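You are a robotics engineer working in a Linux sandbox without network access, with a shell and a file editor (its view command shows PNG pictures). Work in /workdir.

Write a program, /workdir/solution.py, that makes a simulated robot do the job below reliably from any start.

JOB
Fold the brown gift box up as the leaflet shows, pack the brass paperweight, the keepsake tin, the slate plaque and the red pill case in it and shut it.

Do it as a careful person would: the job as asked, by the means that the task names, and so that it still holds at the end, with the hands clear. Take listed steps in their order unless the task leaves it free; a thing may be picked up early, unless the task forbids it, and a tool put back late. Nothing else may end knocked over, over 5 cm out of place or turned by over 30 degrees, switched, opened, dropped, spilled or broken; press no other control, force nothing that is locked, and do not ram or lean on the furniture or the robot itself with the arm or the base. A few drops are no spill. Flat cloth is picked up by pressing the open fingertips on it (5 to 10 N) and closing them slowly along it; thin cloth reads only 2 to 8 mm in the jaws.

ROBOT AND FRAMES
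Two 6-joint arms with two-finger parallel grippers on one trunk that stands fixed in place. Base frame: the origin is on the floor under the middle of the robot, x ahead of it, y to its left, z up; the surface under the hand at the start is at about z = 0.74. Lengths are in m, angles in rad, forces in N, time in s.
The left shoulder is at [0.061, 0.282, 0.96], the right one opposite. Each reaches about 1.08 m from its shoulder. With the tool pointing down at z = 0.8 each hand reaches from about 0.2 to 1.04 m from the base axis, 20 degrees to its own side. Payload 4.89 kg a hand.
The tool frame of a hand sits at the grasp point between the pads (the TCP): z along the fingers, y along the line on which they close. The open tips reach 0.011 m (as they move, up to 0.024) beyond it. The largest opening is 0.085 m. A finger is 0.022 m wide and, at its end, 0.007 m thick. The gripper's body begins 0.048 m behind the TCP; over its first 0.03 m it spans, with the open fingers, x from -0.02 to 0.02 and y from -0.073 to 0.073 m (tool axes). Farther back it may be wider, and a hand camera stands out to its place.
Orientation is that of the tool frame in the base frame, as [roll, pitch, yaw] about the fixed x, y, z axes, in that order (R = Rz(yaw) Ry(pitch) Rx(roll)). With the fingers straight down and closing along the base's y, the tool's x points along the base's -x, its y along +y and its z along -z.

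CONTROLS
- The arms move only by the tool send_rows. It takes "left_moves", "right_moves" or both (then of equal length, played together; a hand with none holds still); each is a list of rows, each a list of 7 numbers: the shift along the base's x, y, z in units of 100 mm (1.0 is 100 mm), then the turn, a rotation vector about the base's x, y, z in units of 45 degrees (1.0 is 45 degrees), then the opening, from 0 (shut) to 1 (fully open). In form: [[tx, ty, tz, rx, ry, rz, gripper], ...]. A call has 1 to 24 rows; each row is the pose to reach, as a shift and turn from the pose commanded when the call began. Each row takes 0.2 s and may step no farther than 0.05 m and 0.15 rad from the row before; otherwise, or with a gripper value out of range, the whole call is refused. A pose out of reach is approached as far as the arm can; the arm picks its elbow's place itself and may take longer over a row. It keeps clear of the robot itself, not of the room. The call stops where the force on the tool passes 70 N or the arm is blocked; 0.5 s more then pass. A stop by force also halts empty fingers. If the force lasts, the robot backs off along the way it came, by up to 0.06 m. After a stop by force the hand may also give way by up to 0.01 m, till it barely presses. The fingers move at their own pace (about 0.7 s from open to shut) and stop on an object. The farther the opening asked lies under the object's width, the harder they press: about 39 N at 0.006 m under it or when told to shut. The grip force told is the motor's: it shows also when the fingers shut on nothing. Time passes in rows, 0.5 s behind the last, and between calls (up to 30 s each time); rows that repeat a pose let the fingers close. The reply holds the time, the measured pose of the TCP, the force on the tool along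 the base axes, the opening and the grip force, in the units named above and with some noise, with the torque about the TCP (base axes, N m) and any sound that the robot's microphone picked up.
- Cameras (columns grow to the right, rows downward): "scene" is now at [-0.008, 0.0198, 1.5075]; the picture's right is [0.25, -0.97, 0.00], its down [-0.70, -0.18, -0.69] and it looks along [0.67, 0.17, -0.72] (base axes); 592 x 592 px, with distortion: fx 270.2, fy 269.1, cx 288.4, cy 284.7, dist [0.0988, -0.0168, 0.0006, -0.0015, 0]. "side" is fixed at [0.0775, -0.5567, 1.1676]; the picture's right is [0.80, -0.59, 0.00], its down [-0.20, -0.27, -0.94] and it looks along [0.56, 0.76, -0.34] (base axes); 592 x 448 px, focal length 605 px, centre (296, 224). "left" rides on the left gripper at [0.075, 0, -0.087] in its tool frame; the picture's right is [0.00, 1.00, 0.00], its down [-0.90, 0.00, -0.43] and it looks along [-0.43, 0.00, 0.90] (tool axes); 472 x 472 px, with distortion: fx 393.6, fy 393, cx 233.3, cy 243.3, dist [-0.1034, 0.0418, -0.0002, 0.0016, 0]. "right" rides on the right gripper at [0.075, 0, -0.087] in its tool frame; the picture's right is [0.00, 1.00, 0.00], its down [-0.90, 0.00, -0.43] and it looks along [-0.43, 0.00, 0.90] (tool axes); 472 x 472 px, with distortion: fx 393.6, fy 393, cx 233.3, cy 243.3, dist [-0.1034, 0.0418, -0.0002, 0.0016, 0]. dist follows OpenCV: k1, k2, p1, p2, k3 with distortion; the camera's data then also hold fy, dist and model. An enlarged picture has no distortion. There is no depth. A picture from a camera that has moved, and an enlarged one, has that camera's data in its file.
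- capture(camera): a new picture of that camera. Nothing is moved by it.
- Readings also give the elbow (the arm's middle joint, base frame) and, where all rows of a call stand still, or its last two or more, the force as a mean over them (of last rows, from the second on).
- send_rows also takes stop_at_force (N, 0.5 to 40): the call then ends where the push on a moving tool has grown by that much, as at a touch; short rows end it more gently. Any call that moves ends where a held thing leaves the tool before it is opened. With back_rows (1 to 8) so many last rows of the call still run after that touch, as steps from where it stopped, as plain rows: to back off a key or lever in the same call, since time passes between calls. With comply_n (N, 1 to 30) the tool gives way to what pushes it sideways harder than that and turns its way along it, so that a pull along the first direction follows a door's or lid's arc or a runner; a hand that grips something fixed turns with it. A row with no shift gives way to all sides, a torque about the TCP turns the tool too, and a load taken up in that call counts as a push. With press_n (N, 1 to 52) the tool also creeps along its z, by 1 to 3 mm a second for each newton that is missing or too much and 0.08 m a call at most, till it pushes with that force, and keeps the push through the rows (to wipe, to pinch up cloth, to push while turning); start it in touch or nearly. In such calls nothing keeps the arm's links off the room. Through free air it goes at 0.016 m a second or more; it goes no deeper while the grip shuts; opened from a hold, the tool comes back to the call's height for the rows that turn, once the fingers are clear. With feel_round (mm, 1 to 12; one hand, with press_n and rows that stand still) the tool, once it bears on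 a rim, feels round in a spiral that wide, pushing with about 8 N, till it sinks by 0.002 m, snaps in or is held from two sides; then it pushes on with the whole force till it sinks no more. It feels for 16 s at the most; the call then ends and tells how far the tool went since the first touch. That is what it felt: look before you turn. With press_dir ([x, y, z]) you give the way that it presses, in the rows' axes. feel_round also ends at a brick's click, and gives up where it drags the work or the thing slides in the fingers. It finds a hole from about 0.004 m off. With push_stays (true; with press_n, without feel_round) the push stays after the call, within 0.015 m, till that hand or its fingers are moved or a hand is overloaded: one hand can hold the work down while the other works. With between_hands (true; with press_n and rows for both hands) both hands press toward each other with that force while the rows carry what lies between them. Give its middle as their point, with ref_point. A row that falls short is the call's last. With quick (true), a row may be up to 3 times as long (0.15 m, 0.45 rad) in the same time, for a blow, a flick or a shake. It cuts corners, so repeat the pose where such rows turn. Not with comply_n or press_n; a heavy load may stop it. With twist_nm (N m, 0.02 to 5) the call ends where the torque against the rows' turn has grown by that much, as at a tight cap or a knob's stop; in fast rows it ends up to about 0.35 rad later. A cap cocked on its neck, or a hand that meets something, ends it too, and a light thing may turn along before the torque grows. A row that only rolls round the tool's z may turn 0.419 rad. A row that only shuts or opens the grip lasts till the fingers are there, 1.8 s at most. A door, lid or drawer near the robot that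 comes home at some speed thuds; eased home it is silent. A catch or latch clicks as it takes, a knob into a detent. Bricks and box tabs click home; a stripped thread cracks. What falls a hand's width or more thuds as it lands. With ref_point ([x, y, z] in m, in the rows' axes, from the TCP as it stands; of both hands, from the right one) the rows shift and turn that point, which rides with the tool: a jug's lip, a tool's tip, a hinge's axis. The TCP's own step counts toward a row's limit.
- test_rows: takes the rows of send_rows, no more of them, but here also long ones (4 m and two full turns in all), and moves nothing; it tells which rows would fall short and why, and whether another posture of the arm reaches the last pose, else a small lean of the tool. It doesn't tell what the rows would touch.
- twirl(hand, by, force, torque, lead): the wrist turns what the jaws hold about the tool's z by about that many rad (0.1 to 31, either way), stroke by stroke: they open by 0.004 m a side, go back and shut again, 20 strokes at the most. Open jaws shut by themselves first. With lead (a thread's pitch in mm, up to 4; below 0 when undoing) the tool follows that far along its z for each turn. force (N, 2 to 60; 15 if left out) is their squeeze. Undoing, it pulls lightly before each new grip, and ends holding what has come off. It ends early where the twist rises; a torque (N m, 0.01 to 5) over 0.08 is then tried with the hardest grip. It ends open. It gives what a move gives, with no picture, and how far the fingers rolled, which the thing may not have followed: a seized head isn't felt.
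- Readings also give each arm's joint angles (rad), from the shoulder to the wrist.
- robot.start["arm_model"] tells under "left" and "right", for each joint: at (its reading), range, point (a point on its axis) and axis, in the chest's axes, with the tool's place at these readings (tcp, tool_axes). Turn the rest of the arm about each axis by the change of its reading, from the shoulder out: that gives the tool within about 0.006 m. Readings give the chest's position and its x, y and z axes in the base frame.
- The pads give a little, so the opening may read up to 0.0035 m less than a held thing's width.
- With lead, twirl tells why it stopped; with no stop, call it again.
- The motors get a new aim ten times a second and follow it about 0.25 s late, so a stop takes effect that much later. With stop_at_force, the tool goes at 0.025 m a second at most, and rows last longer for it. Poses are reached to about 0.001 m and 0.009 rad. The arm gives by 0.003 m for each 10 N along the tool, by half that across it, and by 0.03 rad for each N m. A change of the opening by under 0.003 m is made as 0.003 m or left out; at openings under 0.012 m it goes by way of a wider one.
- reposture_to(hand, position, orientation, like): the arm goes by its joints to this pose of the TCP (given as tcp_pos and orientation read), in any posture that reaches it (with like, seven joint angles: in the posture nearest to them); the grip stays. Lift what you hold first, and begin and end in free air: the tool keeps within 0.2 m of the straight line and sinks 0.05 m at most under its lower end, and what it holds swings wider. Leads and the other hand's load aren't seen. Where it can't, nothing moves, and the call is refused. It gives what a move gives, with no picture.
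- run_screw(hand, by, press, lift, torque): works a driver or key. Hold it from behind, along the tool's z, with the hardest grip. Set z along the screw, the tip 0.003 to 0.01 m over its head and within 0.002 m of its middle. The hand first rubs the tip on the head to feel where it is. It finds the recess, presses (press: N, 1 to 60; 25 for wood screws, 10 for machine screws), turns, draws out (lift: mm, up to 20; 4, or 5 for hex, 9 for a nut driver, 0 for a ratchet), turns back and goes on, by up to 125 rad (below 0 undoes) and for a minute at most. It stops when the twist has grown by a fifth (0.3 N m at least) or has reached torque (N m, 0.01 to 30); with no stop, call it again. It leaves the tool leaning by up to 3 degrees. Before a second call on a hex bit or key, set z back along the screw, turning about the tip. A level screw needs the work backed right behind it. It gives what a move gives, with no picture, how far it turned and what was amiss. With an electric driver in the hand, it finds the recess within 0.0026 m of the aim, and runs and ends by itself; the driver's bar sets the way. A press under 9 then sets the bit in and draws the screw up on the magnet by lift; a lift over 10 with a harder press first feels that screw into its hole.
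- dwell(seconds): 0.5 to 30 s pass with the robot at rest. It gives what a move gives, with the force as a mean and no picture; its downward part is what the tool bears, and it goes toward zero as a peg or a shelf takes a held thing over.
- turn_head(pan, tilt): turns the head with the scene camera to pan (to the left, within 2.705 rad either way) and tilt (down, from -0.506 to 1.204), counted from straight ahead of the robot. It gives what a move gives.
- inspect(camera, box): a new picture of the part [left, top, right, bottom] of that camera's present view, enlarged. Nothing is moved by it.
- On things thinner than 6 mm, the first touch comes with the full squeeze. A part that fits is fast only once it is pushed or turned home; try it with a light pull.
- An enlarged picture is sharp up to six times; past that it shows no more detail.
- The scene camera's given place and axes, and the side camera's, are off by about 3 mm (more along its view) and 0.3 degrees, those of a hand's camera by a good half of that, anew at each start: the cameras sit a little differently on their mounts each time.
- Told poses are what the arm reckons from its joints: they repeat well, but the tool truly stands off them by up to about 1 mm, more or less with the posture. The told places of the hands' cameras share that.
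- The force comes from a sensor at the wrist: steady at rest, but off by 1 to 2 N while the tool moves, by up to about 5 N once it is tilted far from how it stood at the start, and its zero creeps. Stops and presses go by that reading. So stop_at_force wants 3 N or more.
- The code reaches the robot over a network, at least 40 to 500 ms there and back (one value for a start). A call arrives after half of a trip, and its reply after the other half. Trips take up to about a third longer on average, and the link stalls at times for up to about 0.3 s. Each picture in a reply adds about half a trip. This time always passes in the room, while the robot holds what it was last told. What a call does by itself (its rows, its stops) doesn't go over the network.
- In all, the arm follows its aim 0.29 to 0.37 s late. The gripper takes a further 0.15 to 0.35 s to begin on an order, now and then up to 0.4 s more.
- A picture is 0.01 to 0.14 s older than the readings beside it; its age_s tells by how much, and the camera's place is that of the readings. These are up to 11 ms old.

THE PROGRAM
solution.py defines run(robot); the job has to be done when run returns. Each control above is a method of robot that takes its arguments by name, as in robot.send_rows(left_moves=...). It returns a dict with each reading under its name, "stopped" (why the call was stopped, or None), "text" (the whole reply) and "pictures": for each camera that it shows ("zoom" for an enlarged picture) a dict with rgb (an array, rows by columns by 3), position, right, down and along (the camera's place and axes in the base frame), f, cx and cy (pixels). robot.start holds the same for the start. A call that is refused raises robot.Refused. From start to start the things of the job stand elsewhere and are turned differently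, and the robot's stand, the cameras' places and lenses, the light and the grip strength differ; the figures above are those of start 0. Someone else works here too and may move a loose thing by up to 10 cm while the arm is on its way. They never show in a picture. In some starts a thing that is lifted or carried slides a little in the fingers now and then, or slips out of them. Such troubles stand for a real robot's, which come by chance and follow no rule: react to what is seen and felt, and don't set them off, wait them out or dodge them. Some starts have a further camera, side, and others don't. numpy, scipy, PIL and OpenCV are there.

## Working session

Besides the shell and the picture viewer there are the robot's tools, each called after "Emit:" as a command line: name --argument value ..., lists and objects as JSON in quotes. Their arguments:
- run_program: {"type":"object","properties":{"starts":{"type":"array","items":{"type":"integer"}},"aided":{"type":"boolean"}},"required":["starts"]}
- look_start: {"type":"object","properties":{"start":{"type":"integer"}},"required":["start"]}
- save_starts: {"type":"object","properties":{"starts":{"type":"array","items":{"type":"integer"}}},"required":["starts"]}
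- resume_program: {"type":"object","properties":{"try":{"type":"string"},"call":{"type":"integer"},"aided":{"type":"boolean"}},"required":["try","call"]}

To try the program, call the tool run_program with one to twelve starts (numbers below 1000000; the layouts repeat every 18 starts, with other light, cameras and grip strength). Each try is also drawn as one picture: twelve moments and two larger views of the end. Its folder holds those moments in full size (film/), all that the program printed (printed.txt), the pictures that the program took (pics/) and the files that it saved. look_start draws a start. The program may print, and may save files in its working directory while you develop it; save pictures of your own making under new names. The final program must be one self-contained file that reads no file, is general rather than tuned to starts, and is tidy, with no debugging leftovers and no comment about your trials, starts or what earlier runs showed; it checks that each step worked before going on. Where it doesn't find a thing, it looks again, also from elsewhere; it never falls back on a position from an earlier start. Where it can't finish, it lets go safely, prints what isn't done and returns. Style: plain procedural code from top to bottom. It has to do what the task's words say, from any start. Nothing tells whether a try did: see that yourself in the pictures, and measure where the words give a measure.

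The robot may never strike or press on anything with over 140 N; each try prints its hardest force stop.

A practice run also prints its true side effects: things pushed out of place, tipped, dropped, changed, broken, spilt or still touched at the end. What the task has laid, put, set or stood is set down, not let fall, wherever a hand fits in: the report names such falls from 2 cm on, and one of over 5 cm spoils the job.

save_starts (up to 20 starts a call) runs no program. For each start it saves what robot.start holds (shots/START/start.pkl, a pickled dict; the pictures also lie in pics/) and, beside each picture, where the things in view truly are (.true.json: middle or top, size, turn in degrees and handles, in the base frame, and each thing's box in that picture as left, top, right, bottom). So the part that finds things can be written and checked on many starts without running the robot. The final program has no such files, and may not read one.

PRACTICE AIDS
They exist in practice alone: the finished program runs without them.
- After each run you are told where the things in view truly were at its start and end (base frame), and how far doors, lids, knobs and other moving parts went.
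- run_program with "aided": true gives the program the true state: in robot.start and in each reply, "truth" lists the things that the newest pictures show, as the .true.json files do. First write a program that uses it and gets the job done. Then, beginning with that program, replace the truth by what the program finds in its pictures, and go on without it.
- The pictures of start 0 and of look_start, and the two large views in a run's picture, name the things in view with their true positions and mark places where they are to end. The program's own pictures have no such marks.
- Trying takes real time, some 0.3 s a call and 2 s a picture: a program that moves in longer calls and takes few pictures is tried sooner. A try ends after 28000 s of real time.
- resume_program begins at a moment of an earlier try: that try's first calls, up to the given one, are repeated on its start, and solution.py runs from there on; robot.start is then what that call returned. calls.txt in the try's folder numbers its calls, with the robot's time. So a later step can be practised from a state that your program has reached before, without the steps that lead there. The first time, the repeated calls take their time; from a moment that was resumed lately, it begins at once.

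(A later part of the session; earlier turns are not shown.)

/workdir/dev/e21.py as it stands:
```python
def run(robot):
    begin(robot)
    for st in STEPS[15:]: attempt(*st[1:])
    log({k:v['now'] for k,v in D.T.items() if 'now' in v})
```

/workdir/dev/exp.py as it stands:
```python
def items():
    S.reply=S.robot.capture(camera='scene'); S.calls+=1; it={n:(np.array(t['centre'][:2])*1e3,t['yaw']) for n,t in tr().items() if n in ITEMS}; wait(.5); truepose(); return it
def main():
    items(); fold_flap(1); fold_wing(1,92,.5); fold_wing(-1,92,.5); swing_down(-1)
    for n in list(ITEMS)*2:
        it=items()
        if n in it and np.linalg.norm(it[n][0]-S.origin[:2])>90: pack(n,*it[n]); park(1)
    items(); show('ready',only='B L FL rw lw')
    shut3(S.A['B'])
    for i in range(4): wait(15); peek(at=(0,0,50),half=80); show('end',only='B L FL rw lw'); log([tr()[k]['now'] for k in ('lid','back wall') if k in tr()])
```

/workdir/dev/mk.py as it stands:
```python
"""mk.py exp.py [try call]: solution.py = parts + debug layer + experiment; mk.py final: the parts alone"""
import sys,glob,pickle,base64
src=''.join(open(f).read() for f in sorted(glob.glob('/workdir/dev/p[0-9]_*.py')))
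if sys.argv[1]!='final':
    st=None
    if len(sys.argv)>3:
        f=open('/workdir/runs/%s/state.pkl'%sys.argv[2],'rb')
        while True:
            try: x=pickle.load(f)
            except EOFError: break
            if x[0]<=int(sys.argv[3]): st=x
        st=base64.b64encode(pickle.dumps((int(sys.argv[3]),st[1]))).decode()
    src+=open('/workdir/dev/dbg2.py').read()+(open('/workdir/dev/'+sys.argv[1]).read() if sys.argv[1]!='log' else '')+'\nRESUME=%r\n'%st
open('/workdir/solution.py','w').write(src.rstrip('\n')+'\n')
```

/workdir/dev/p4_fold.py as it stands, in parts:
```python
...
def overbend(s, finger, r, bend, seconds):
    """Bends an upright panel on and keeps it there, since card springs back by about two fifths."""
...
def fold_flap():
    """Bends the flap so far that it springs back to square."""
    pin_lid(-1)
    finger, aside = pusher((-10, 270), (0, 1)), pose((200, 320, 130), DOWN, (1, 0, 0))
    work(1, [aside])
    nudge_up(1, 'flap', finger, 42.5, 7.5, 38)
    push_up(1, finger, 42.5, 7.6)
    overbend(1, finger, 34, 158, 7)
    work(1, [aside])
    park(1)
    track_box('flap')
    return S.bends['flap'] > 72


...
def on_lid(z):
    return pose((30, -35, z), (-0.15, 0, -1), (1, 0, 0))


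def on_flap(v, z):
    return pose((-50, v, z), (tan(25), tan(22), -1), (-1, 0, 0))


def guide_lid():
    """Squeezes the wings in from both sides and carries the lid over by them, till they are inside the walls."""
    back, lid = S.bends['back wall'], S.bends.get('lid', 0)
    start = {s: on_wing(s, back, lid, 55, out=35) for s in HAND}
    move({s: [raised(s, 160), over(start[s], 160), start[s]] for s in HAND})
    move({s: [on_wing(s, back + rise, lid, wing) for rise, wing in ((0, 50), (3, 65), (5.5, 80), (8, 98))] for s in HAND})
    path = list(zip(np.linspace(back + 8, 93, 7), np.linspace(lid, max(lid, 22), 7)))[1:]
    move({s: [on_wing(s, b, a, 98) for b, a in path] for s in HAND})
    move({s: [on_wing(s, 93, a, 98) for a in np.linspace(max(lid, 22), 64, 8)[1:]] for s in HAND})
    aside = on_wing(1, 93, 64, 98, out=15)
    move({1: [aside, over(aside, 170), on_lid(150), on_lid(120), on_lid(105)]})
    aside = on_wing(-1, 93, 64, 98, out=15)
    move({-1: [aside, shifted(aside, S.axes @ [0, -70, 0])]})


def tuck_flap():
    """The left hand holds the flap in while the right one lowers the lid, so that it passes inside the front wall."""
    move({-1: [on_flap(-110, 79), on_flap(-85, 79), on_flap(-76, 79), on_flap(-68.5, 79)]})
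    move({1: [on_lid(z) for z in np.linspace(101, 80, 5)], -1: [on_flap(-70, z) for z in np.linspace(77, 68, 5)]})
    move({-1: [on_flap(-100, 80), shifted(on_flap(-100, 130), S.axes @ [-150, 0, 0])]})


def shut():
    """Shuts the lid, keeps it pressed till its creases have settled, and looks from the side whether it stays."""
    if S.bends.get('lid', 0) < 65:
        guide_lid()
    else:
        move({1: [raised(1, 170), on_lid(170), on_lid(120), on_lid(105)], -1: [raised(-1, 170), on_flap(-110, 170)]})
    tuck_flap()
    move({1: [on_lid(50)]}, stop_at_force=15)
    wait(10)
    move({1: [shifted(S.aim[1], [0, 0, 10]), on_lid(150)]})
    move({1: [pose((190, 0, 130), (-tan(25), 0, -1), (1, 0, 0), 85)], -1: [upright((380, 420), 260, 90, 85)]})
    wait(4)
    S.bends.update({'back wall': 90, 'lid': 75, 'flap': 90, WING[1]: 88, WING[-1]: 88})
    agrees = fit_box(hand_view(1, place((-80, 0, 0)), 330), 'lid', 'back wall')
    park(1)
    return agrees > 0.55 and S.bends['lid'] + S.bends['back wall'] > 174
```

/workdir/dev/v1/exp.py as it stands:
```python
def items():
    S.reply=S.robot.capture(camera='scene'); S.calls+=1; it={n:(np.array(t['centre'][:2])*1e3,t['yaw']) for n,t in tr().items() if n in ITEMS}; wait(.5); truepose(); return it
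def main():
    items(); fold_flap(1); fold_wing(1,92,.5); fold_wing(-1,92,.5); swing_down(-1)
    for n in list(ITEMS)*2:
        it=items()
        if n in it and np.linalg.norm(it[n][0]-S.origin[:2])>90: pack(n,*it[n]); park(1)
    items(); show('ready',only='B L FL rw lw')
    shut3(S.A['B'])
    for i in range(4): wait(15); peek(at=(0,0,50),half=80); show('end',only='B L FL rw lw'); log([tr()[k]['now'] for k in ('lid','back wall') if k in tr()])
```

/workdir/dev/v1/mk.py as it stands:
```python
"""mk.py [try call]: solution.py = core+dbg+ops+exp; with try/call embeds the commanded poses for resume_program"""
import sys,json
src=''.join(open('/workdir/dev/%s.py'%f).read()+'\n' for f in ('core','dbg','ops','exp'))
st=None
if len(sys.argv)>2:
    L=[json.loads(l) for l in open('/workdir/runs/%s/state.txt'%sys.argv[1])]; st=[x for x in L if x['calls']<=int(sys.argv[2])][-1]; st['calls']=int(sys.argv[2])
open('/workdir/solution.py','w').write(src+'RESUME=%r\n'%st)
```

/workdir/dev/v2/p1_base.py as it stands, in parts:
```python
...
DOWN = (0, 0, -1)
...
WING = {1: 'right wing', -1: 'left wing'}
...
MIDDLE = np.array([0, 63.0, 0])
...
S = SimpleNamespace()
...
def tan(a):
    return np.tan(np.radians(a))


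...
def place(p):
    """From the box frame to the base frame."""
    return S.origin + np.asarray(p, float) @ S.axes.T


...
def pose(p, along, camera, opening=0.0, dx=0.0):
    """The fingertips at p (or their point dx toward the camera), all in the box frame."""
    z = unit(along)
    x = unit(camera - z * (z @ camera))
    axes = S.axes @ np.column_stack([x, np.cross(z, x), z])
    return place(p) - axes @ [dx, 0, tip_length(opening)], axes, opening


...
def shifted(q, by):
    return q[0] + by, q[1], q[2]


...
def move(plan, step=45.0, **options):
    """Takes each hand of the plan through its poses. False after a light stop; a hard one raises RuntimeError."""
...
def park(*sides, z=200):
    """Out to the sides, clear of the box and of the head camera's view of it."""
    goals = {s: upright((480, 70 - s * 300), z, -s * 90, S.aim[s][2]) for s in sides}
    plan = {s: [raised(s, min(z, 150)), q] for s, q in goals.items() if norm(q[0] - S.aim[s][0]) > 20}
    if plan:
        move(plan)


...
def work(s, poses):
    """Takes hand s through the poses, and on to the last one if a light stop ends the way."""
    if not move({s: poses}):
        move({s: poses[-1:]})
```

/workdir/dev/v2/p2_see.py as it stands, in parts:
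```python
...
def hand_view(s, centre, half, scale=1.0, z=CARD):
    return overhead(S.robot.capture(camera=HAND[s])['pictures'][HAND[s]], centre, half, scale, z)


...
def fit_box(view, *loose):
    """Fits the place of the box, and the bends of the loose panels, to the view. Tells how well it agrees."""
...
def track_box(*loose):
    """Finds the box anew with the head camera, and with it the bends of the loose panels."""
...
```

Emit:
resume_program --try "042_start24" --call 222 --aided true

```text
start 24: the program ran to its end; ended at 665 s after 133 calls; force stops 0; side effects: none; picture: runs/043_start24/film.png
truly, at the start (base frame, m): brown gift box middle [0.656, 0.187, 0.741], turned 12.0 degrees; brass paperweight middle [0.608, -0.09, 0.748], turned -16.0 degrees; brown gift box inside top [0.656, 0.188, 0.743], turned 12.0 degrees; keepsake tin middle [0.499, -0.091, 0.749], turned -38.0 degrees; slate plaque middle [0.564, -0.179, 0.748], turned 74.0 degrees; red pill case middle [0.736, -0.256, 0.748], turned -38.0 degrees; brown gift box left side middle [0.547, 0.163, 0.741], turned to -0.0 degrees (shut 90.0, open 0.0); brown gift box left back ear middle [0.525, 0.262, 0.741], turned to 0.0 degrees (shut 90.0, open 0.0); blue column middle [0.598, -0.46, 0.767], turned -90.0 degrees; brown gift box left front ear middle [0.568, 0.063, 0.741], turned to -0.0 degrees (shut 90.0, open 0.0); brown gift box back wall middle [0.635, 0.286, 0.741], turned to -0.0 degrees (shut 90.0, open 0.0); brown gift box left lid wing middle [0.514, 0.363, 0.741], turned to 0.0 degrees (shut 90.0, open 0.0); brown gift box front wall middle [0.678, 0.087, 0.741], turned to -0.0 degrees (shut 90.0, open 0.0); gold star middle [0.488, -0.48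, 0.77], turned -90.0 degrees; brown gift box wall top middle [0.684, 0.058, 0.741], turned to -0.0 degrees (shut 90.0, open 0.0); brown gift box lid middle [0.614, 0.381, 0.741], turned to 0.0 degrees (shut 90.0, open 0.0)
truly, at the end (base frame, m): brown gift box middle [0.463, 0.055, 0.741], turned -92.0 degrees; brass paperweight middle [0.492, 0.054, 0.751], turned -97.0 degrees; brown gift box inside top [0.465, 0.055, 0.743], turned -92.0 degrees; keepsake tin middle [0.436, 0.055, 0.752], turned -69.0 degrees; slate plaque middle [0.464, 0.103, 0.751], turned -1.0 degrees; red pill case middle [0.462, 0.005, 0.751], turned -2.0 degrees; brown gift box right lid wing middle [0.462, -0.028, 0.785], turned to 87.6 degrees (shut 90.0, open 0.0); brown gift box right side middle [0.46, -0.032, 0.767], turned to 89.2 degrees (shut 90.0, open 0.0); brown gift box left lid wing middle [0.467, 0.137, 0.785], turned to 87.9 degrees (shut 90.0, open 0.0); brown gift box right back ear middle [0.535, -0.006, 0.767], turned to 89.5 degrees (shut 90.0, open 0.0); brown gift box left side middle [0.466, 0.141, 0.767], turned to 89.9 degrees (shut 90.0, open 0.0); brown gift box right front ear middle [0.388, 0.0, 0.767], turned to 89.6 degrees (shut 90.0, open 0.0); gold star middle [0.488, -0.48, 0.77], turned -90.0 degrees; blue column middle [0.598, -0.46, 0.767], turned -90.0 degrees; brown gift box lid middle [0.47, 0.054, 0.803], turned to 82.9 degrees (shut 90.0, open 0.0); brown gift box left back ear middle [0.539, 0.11, 0.767], turned to 89.5 degrees (shut 90.0, open 0.0)
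truly, parts that move: brown gift box left side turns from 90 (shut) to 0 (open) degrees: -0 at the start, -0 to 146.4 on the way, 89.9 at the end; brown gift box left back ear turns from 90 (shut) to 0 (open) degrees: 0 at the start, -27.9 to 144.7 on the way, 89.5 at the end; brown gift box left front ear turns from 90 (shut) to 0 (open) degrees: -0 at the start, -27.9 to 142.8 on the way, 89.6 at the end; brown gift box back wall turns from 90 (shut) to 0 (open) degrees: -0 at the start, -0.2 to 88.5 on the way, 88.5 at the end; brown gift box left lid wing turns from 90 (shut) to 0 (open) degrees: 0 at the start, 0 to 96.7 on the way, 87.9 at the end; brown gift box front wall turns from 90 (shut) to 0 (open) degrees: -0 at the start, -0 to 90.6 on the way, 89.4 at the end; brown gift box wall top turns from 90 (shut) to 0 (open) degrees: -0 at the start, -1.6 to 90.2 on the way, 88.5 at the end; brown gift box lid turns from 90 (shut) to 0 (open) degrees: 0 at the start, 0 to 82.9 on the way, 82.9 at the end
shut: a pose was out of reach
shut: a pose was out of reach
shut: a pose was out of reach
```

```bash
cd /workdir; (sed -n '/== fold_flap/,/== lower/p;/== shut/,$p' runs/043_start24/log.txt) | cut -c1-330
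```

```text
== fold_flap  #222
  fit#223 468.2,59.2,-89.9 moved [ 0.  -0.5  0.3] a=0.78 err [-0.5 -1.4] -0.1 B=34(33.9)
#224 t428 fold_flap:4 T=89 B=34 RS=89 LS=90 rb=86 lb=86 rw=51 lw=52 @470,59,-90 tilt34 L-2,4,29 
#225 t432 nudge_up:4 L-2,4,30 
#226 t433 nudge_up:7 L-2,5,29 R0,-1,3 
#227 t434 nudge_up:9 @468,60,-90 L-1,-2,31 R-0,21,1 
#228 t435 nudge_up:11 FL=43 L-1,-2,30 R2,9,4 
#229 t436 nudge_up:13 FL=17 L-1,-2,31 
#230 t437 nudge_up:16 L-1,-1,31 
#231 t440 push_up:2 FL=95 L-1,-2,31 R0,3,-2 
#232 t442 overbend:4 FL=158 L-1,-1,30 R0,-0,3 
#233 t449 overbend:5 L-1,-1,31 
#234 t452 overbend:6 FL=94 L-1,-1,30 
#235 t456 fold_flap:8 L-1,-1,30 
#236 t458 park:5 L-1,-2,31 
  fit#237 464.8,59.8,-90.2 moved [-3.5  0.5 -0.3] a=0.77 err [-0.1 -2.9] -0.0 FL=0(93.6)
  FAILED
  fit#238 464.5,59.8,-90.2 moved [-0.2  0.   0. ] a=0.78 err [-0.1 -3.1] -0.0 B=34(33.5)
#239 t461 fold_flap:4 L-1,-2,31 
#240 t465 nudge_up:4 L-1,-3,32 
#241 t466 nudge_up:7 L-1,-2,31 R1,-0,3 
#242 t467 nudge_up:9 L-1,-1,31 R0,3,4 
#243 t468 nudge_up:11 L-1,-1,31 
#244 t469 nudge_up:13 L-1,-2,31 
#245 t470 nudge_up:7 L-1,-1,30 R1,-2,4 
#246 t472 nudge_up:9 L-1,-1,31 R0,2,2 
#247 t473 nudge_up:11 L-1,-1,31 
#248 t474 nudge_up:13 L-1,-1,31 
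#249 t475 nudge_up:7 L-1,-1,30 R0,-1,3 
#250 t476 nudge_up:9 L-1,-1,31 R-0,3,5 
#251 t478 nudge_up:11 L-1,-2,32 
#252 t479 nudge_up:13 L-1,-2,31 
#253 t480 nudge_up:7 L-1,-1,30 R1,-0,4 
#254 t481 nudge_up:9 L-1,-0,30 R-1,3,4 
#255 t483 nudge_up:11 L-1,-1,31 
#256 t484 nudge_up:13 L-1,-2,31 
#257 t485 nudge_up:16 L-1,-2,31 
#258 t487 push_up:2 FL=102 L-1,-1,30 
#259 t489 overbend:4 FL=160 L-1,-1,31 
#260 t497 overbend:5 L-1,-1,31 
#261 t499 overbend:6 FL=96 L-1,-2,32 
#262 t502 fold_flap:8 L-1,-1,31 
#263 t505 park:5 L-1,-1,31 
  fit#264 464.5,59.5,-90.2 moved [ 0.  -0.2  0. ] a=0.77 err [-0.5 -3.1] -0.2 FL=96(96.3)
== lower_body  #264
== shut  #319
#320 t605 guide_lid:4 R3,-1,-0 
#321 t606 guide_lid:5 B=44 rw=91 lw=92 L-5,1,-1 R9,0,-1 
#322 t608 guide_lid:7 rb=90 lb=90 L=24 lw=94 @459,59,-90 L-3,2,1 R7,1,-0 
#323 t610 guide_lid:8 L=66 lw=97 L-3,-1,1 R7,-0,0 
#324 t613 guide_lid:10 rw=87 lw=88 @459,55,-90 
#325 t614 guide_lid:12 L2,1,-0 
#326 t616 tuck_flap:2 FL=112 
#327 t618 tuck_flap:3 L=79 FL=106 @462,55,-92 R1,-1,4 
#328 t619 tuck_flap:4 FL=96 left hand out of reach, approached as far as the arm can: row 3 (row 3: the arm would meet the robot's body; short by 0.031 m and 0.0 rad) 
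  EXC RuntimeError('a pose was out of reach')
#329 t620 let_go:5 
#330 t621 let_go:6 
#331 t624 park:5 
#332 t626 guide_lid:4 B=88 
#333 t628 guide_lid:5 R3,-1,-1 
#334 t631 guide_lid:7 R3,-1,-0 
#335 t633 guide_lid:8 R3,-1,1 
#336 t635 guide_lid:10 
#337 t637 guide_lid:12 
#338 t639 tuck_flap:2 L=81 
#339 t640 tuck_flap:3 
#340 t642 tuck_flap:4 left hand out of reach, approached as far as the arm can: row 3 (row 3: the arm would meet the robot's body; short by 0.031 m and 0.0 rad) 
  EXC RuntimeError('a pose was out of reach')
#341 t642 let_go:5 
#342 t643 let_go:6 
#343 t645 park:5 
#344 t648 guide_lid:4 R3,-1,0 
#345 t649 guide_lid:5 R3,-1,-0 
#346 t651 guide_lid:7 
#347 t653 guide_lid:8 
#348 t655 guide_lid:10 
#349 t656 guide_lid:12 
#350 t658 tuck_flap:2 
#351 t660 tuck_flap:3 
#352 t661 tuck_flap:4 left hand out of reach, approached as far as the arm can: row 3 (row 3: the arm would meet the robot's body; short by 0.031 m and 0.0 rad) 
  EXC RuntimeError('a pose was out of reach')
#353 t662 let_go:5 
#354 t663 let_go:6 
#355 t665 park:5 
{'lid': 82.9, 'left lid wing': 87.9, 'back wall': 88.5, 'left back ear': 89.5, 'lid flap': 96.2, 'right lid wing': 87.6, 'right back ear': 89.5, 'left side': 89.9, 'right side': 89.2, 'wall top': 88.5, 'right front ear': 89.6, 'left front ear': 89.6, 'front wall': 89.4, 'inner wall': 90.7}
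```

```bash
cd /workdir; python3 - <<'E'
def sub(p,a,b):
    s=open(p).read(); assert s.count(a)==1,(p,a,s.count(a)); open(p,'w').write(s.replace(a,b))
p='dev/p4_fold.py'
sub(p,"""    overbend(1, finger, 34, 158, 7)
    work(1, [aside])
    park(1)
    track_box('flap')
""","""    overbend(1, finger, 34, 153, 7)
    work(1, [aside, pose((170, 260, 200), DOWN, (1, 0, 0), 85)])
    fit_box(hand_view(1, place(MIDDLE), 310), 'flap')
    park(1)
    track_box()
""")
sub(p,'''    """Bends the flap so far that it springs back to square."""
''','''    """Bends the flap so far that it springs back to square. Only a look from the side tells that from flat."""
''')
sub(p,"(tan(25), tan(22), -1)","(tan(25), tan(17), -1)")
sub(p,"""    move({-1: [on_flap(-110, 79), on_flap(-85, 79), on_flap(-76, 79), on_flap(-68.5, 79)]})
    move({1: [on_lid(z) for z in np.linspace(101, 80, 5)], -1: [on_flap(-70, z) for z in np.linspace(77, 68, 5)]})
    move({-1: [on_flap(-100, 80), shifted(on_flap(-100, 130), S.axes @ [-150, 0, 0])]})
""","""    move({-1: [on_flap(v, 79) for v in (-98, -86, -78, -71)]})
    move({1: [on_lid(z) for z in np.linspace(101, 80, 5)], -1: [on_flap(-72, z) for z in np.linspace(77, 68, 5)]})
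    move({-1: [on_flap(-85, 80), pose((-150, -85, 120), (tan(25), 0, -1), (-1, 0, 0))]})
""")
sub(p,"""    move({-1: [aside, shifted(aside, S.axes @ [0, -70, 0])]})
""","""    move({-1: [aside, shifted(aside, S.axes @ [0, -62, 0])]})
    S.bends.update({'back wall': 90, 'lid': 70, WING[1]: 88, WING[-1]: 88})
""")
sub(p,"""    S.bends.update({'back wall': 90, 'lid': 75, 'flap': 90, WING[1]: 88, WING[-1]: 88})
""","")
sub(p,"on_flap(-110, 170)","on_flap(-98, 170)")
E
python3 dev/mk.py e21.py 042_start24 222; python3 -c "import solution"
```

```text
(no output)
```

Emit:
resume_program --try "042_start24" --call 222 --aided true

```text
start 24: the program ran to its end; ended at 633 s after 105 calls; force stops 0; side effects: none; picture: runs/044_start24/film.png
truly, at the start (base frame, m): brown gift box middle [0.656, 0.187, 0.741], turned 12.0 degrees; brass paperweight middle [0.608, -0.09, 0.748], turned -16.0 degrees; brown gift box inside top [0.656, 0.188, 0.743], turned 12.0 degrees; keepsake tin middle [0.499, -0.091, 0.749], turned -38.0 degrees; slate plaque middle [0.564, -0.179, 0.748], turned 74.0 degrees; red pill case middle [0.736, -0.256, 0.748], turned -38.0 degrees; brown gift box left side middle [0.547, 0.163, 0.741], turned to -0.0 degrees (shut 90.0, open 0.0); brown gift box left back ear middle [0.525, 0.262, 0.741], turned to 0.0 degrees (shut 90.0, open 0.0); blue column middle [0.598, -0.46, 0.767], turned -90.0 degrees; brown gift box left front ear middle [0.568, 0.063, 0.741], turned to -0.0 degrees (shut 90.0, open 0.0); brown gift box back wall middle [0.635, 0.286, 0.741], turned to -0.0 degrees (shut 90.0, open 0.0); brown gift box left lid wing middle [0.514, 0.363, 0.741], turned to 0.0 degrees (shut 90.0, open 0.0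); brown gift box front wall middle [0.678, 0.087, 0.741], turned to -0.0 degrees (shut 90.0, open 0.0); gold star middle [0.488, -0.48, 0.77], turned -90.0 degrees; brown gift box wall top middle [0.684, 0.058, 0.741], turned to -0.0 degrees (shut 90.0, open 0.0); brown gift box lid middle [0.614, 0.381, 0.741], turned to 0.0 degrees (shut 90.0, open 0.0)
truly, at the end (base frame, m): brown gift box middle [0.458, 0.05, 0.741], turned -92.0 degrees; brass paperweight middle [0.491, 0.05, 0.751], turned -99.0 degrees; brown gift box inside top [0.46, 0.05, 0.743], turned -92.0 degrees; keepsake tin middle [0.433, 0.053, 0.752], turned -70.0 degrees; slate plaque middle [0.462, 0.101, 0.751], turned -3.0 degrees; red pill case middle [0.458, 0.003, 0.751], turned -3.0 degrees; brown gift box right side middle [0.455, -0.037, 0.767], turned to 89.5 degrees (shut 90.0, open 0.0); brown gift box right lid wing middle [0.457, -0.033, 0.77], turned to 87.9 degrees (shut 90.0, open 0.0); brown gift box right back ear middle [0.529, -0.011, 0.767], turned to 89.8 degrees (shut 90.0, open 0.0); gold star middle [0.488, -0.48, 0.77], turned -90.0 degrees; blue column middle [0.598, -0.46, 0.767], turned -90.0 degrees; brown gift box lid middle [0.463, 0.05, 0.789], turned to 92.3 degrees (shut 90.0, open 0.0); brown gift box back wall middle [0.535, 0.047, 0.767], turned to 90.3 degrees (shut 90.0, open 0.0); brown gift box wall top middle [0.385, 0.053, 0.793], turned to 88.5 degrees (shut 90.0, open 0.0); brown gift box inner wall middle [0.389, 0.053, 0.768], turned to 90.7 degrees (shut 90.0, open 0.0); brown gift box lid flap middle [0.393, 0.053, 0.765], turned to 90.6 degrees (shut 90.0, open 0.0)
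truly, parts that move: brown gift box left side turns from 90 (shut) to 0 (open) degrees: -0 at the start, -0 to 90 on the way, 89.9 at the end; brown gift box left back ear turns from 90 (shut) to 0 (open) degrees: 0 at the start, 0 to 90 on the way, 89.8 at the end; brown gift box left front ear turns from 90 (shut) to 0 (open) degrees: -0 at the start, -0 to -0 on the way, -0 at the end; brown gift box back wall turns from 90 (shut) to 0 (open) degrees: -0 at the start, -0 to 90.5 on the way, 90.3 at the end; brown gift box left lid wing turns from 90 (shut) to 0 (open) degrees: 0 at the start, 0 to 99.8 on the way, 88 at the end; brown gift box front wall turns from 90 (shut) to 0 (open) degrees: -0 at the start, -0 to 89.4 on the way, 89.4 at the end; brown gift box wall top turns from 90 (shut) to 0 (open) degrees: -0 at the start, -0 to 88.6 on the way, 88.5 at the end; brown gift box lid turns from 90 (shut) to 0 (open) degrees: 0 at the start, -1.1 to 92.3 on the way, 92.3 at the end
```

```bash
cd /workdir; (sed -n '/overbend:6/,/== pack/p;/== shut/,$p' runs/044_start24/log.txt) | cut -c1-330
```

```text
#234 t451 overbend:6 FL=91 L-2,-1,30 
#235 t455 fold_flap:8 L-2,-2,31 
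  fit#236 468.0,57.0,-90.0 moved [-0.2 -3.   0.2] a=0.75 err [3.1 0.6] 0.3 FL=129(90.6)
#237 t458 park:5 F=89 L-3,-1,30 
  fit#238 465.5,59.0,-90.0 moved [-2.5  2.   0. ] a=0.64 err [ 0.7 -2.1] 0.2
  fit#240 464.7,59.4,-90.2 moved [ 6.   6.5 -2.2] a=0.65 err [ 0.2 -2.9] -0.1
== lower_body  #240
#241 t463 park:5 
#242 t465 lower_body:6 tilt31 
#243 t469 lower_body:7 tilt0 
#244 t472 park:5 
  fit#245 465.7,60.9,-90.6 moved [ 1.   1.5 -0.4] a=0.73 err [-1.3 -0.7] -0.3 B=38(None) B=0(None)
== pack  #245
== shut  #295
#296 t558 guide_lid:4 R3,-1,-0 
#297 t560 guide_lid:5 B=40 rw=92 lw=93 L-2,2,-1 R5,0,-0 
#298 t561 guide_lid:7 B=90 rb=90 lb=90 L=12 @465,60,-90 R5,-0,-1 
#299 t564 guide_lid:8 B=30 rb=87 lb=85 L=-1 rw=52 lw=52 R2,-1,-1 
#300 t566 guide_lid:10 
#301 t567 guide_lid:12 
#302 t569 tuck_flap:2 
#303 t570 tuck_flap:3 
#304 t572 tuck_flap:4 
#305 t574 shut:7 
#306 t584 shut:8 
#307 t586 shut:9 
#308 t588 shut:10 R2,-1,-1 
#309 t592 shut:11 R2,-1,-1 
  fit#310 462.0,55.2,-89.7 moved [-4.2 -6.2  1.1] a=0.79 err [ 4.6 -2.2] 0.3 L=0(-1.1) B=30(30.0)
#311 t594 park:5 
  FAILED
#312 t597 guide_lid:4 R2,-0,-1 
#313 t599 guide_lid:5 B=42 rw=90 lw=93 L-5,-0,-1 R9,1,-1 
#314 t601 guide_lid:7 B=90 rb=90 lb=90 L=23 lw=97 @455,57,-91 L-4,2,-0 R8,0,0 
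#315 t603 guide_lid:8 L=65 rw=87 lw=100 L-2,1,1 R6,-1,0 
#316 t605 guide_lid:10 lw=88 @456,50,-91 
#317 t606 guide_lid:12 
#318 t608 tuck_flap:2 FL=108 
#319 t610 tuck_flap:3 L=78 FL=103 @458,50,-92 R1,1,3 
#320 t611 tuck_flap:4 B=88 FL=95 
#321 t613 shut:7 L=92 FL=91 R1,-2,3 
#322 t624 shut:8 
#323 t625 shut:9 
#324 t627 shut:10 R2,-0,-1 
#325 t631 shut:11 R3,-0,-1 
  fit#326 455.0,45.2,-92.5 moved [ -7.  -10.   -2.8] a=0.79 err [ 5.1 -3.1] -0.3 L=92(92.3) B=89(90.3)
#327 t633 park:5 
{'lid': 92.3, 'left lid wing': 88.0, 'back wall': 90.3, 'left back ear': 89.8, 'lid flap': 90.6, 'right lid wing': 87.9, 'right back ear': 89.8, 'left side': 89.9, 'right side': 89.5, 'wall top': 88.5, 'front wall': 89.4, 'inner wall': 90.7}
```

```bash
cd /workdir; python3 - <<'E'
def sub(p,a,b):
    s=open(p).read(); assert s.count(a)==1,(p,a,s.count(a)); open(p,'w').write(s.replace(a,b))
p='dev/p4_fold.py'
sub(p,"""    fit_box(hand_view(1, place(MIDDLE), 310), 'flap')
    park(1)
    track_box()
    return S.bends['flap'] > 72
""","""    fit_box(hand_view(1, place(MIDDLE), 310), 'flap')
    S.bends['flap'] = min(S.bends['flap'], 90)
    park(1)
    track_box()
    return S.bends['flap'] > 65
""")
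sub(p,"(-98, -86, -78, -71)","(-98, -86, -77, -68.5)")
sub(p,"on_flap(-72, z)","on_flap(-69.5, z)")
E
grep -H "gift#" runs/042*/log.txt | awk '$4<0.66' | cut -c6-120; grep -H "fit#" runs/042*/log.txt | awk '{for(i=1;i<=NF;i++) if($i ~ /^a=/){a=substr($i,3); if(a<0.72) print}}' | cut -c6-150; grep -c "pick_up:19" runs/042*/log.txt | tr '\n' ' '; sed -n '/#262/,/#272/p' runs/042_start22/log.txt | cut -c1-150
```

```text
042_start22/log.txt:  fit#328 460.0,56.5,-89.4 moved [-6.  -3.5  0.9] a=0.67 err [-0.4 -1.3] -0.1 L=84(91.9) B=96(90.4)
042_start23/log.txt:  fit#344 461.8,57.0,-89.1 moved [-4.  -4.   1.1] a=0.65 err [-0.1  0.2] 0.4 L=84(91.9) B=96(90.5)
042_start24/log.txt:  fit#129 507.8,71.7,-89.8 moved [-2.  -1.  -0.7] a=0.71 err [ 1.5 -3.6] -0.6
042_start25/log.txt:  fit#133 515.6,73.9,-91.3 moved [ 0.  -1.8 -0.8] a=0.68 err [ 0.9 -0.4] -1.3
042_start28/log.txt:  fit#111 502.1,79.7,-90.7 moved [-3.5 -1.  -0.6] a=0.71 err [ 0.2 -2.9] -0.7
042_start30/log.txt:  fit#133 514.7,69.6,-90.7 moved [ 1.2  0.  -0.8] a=0.69 err [0.  1.1] -1.0
042_start36/log.txt:  fit#136 507.6,64.2,-91.3 moved [ 0.  -4.  -1.5] a=0.60 err [4.4 0.7] -1.4
042_start51/log.txt:  fit#134 498.6,72.7,-89.9 moved [-3.  -1.5 -0.6] a=0.71 err [ 0.5 -2.4] -0.6
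runs/042_start22/log.txt:9 runs/042_start23/log.txt:11 runs/042_start24/log.txt:7 runs/042_start25/log.txt:7 runs/042_start26/log.txt:7 runs/042_start28/log.txt:5 runs/042_start30/log.txt:7 runs/042_start32/log.txt:6 runs/042_start36/log.txt:8 runs/042_start51/log.txt:7 #262 t557 carry:4 g85/49 
  fit#263 466.2,60.0,-90.4 moved [0. 0. 0.] a=0.92 err [-1.1 -0.5] -0.4 B=22(22.4)
#264 t560 carry:4 g85/39 !!stopped in row 6 (right hand): the held thing left the tool; the commanded pose is now the 
#265 t561 release:1 
#266 t562 release:2 
#267 t565 stand_back:2 
  gift#268 plaque 0.81 [ 770. -153.] err [-1.5  1.5] -1.0 z8
  gift#268 paperweight 0.91 [499.  59.] err [1.  0.2] -0.0 z11
  gift#268 tin 0.93 [459. -89.] err [-0.1  1.4] 0.0 z9
  gift#268 case 0.85 [ 698. -220.] err [-2.   1.4] -2.0 z8
  fit#269 466.2,60.0,-90.4 moved [0. 0. 0.] a=0.92 err [-1.2 -0.8] -0.4 B=23(None)
#270 t570 pick_up:7 g85/66 
  gift#271 tin 0.93 [459. -91.] err [-0.2 -0.8] 0.0 z9
#272 t572 pick_up:16 g85/66 
```

```bash
cd /workdir; ls dev; cat dev/mk.py; wc -l dev/p*.py
```

```text
arm.py
core.py
dbg.py
dbg2.py
e1.py
e20.py
e21.py
e40.py
exp.py
good_042.py
lay.py
lib0.py
mk.py
off.py
ops.py
ops_034.py
p1_base.py
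p2_see.py
p3_prep.py
p4_fold.py
p5_run.py
refit.py
sim.py
sum.py
util.py
v1
v2
zooms.py
"""mk.py exp.py [try call]: solution.py = parts + debug layer + experiment; mk.py final: the parts alone"""
import sys,glob,pickle,base64
src=''.join(open(f).read() for f in sorted(glob.glob('/workdir/dev/p[0-9]_*.py')))
if sys.argv[1]!='final':
    st=None
    if len(sys.argv)>3:
        f=open('/workdir/runs/%s/state.pkl'%sys.argv[2],'rb')
        while True:
            try: x=pickle.load(f)
            except EOFError: break
            if x[0]<=int(sys.argv[3]): st=x
        st=base64.b64encode(pickle.dumps((int(sys.argv[3]),st[1]))).decode()
    src+=open('/workdir/dev/dbg2.py').read()+(open('/workdir/dev/'+sys.argv[1]).read() if sys.argv[1]!='log' else '')+'\nRESUME=%r\n'%st
open('/workdir/solution.py','w').write(src.rstrip('\n')+'\n')
  261 dev/p1_base.py
  285 dev/p2_see.py
  227 dev/p3_prep.py
  319 dev/p4_fold.py
   68 dev/p5_run.py
 1160 total
```

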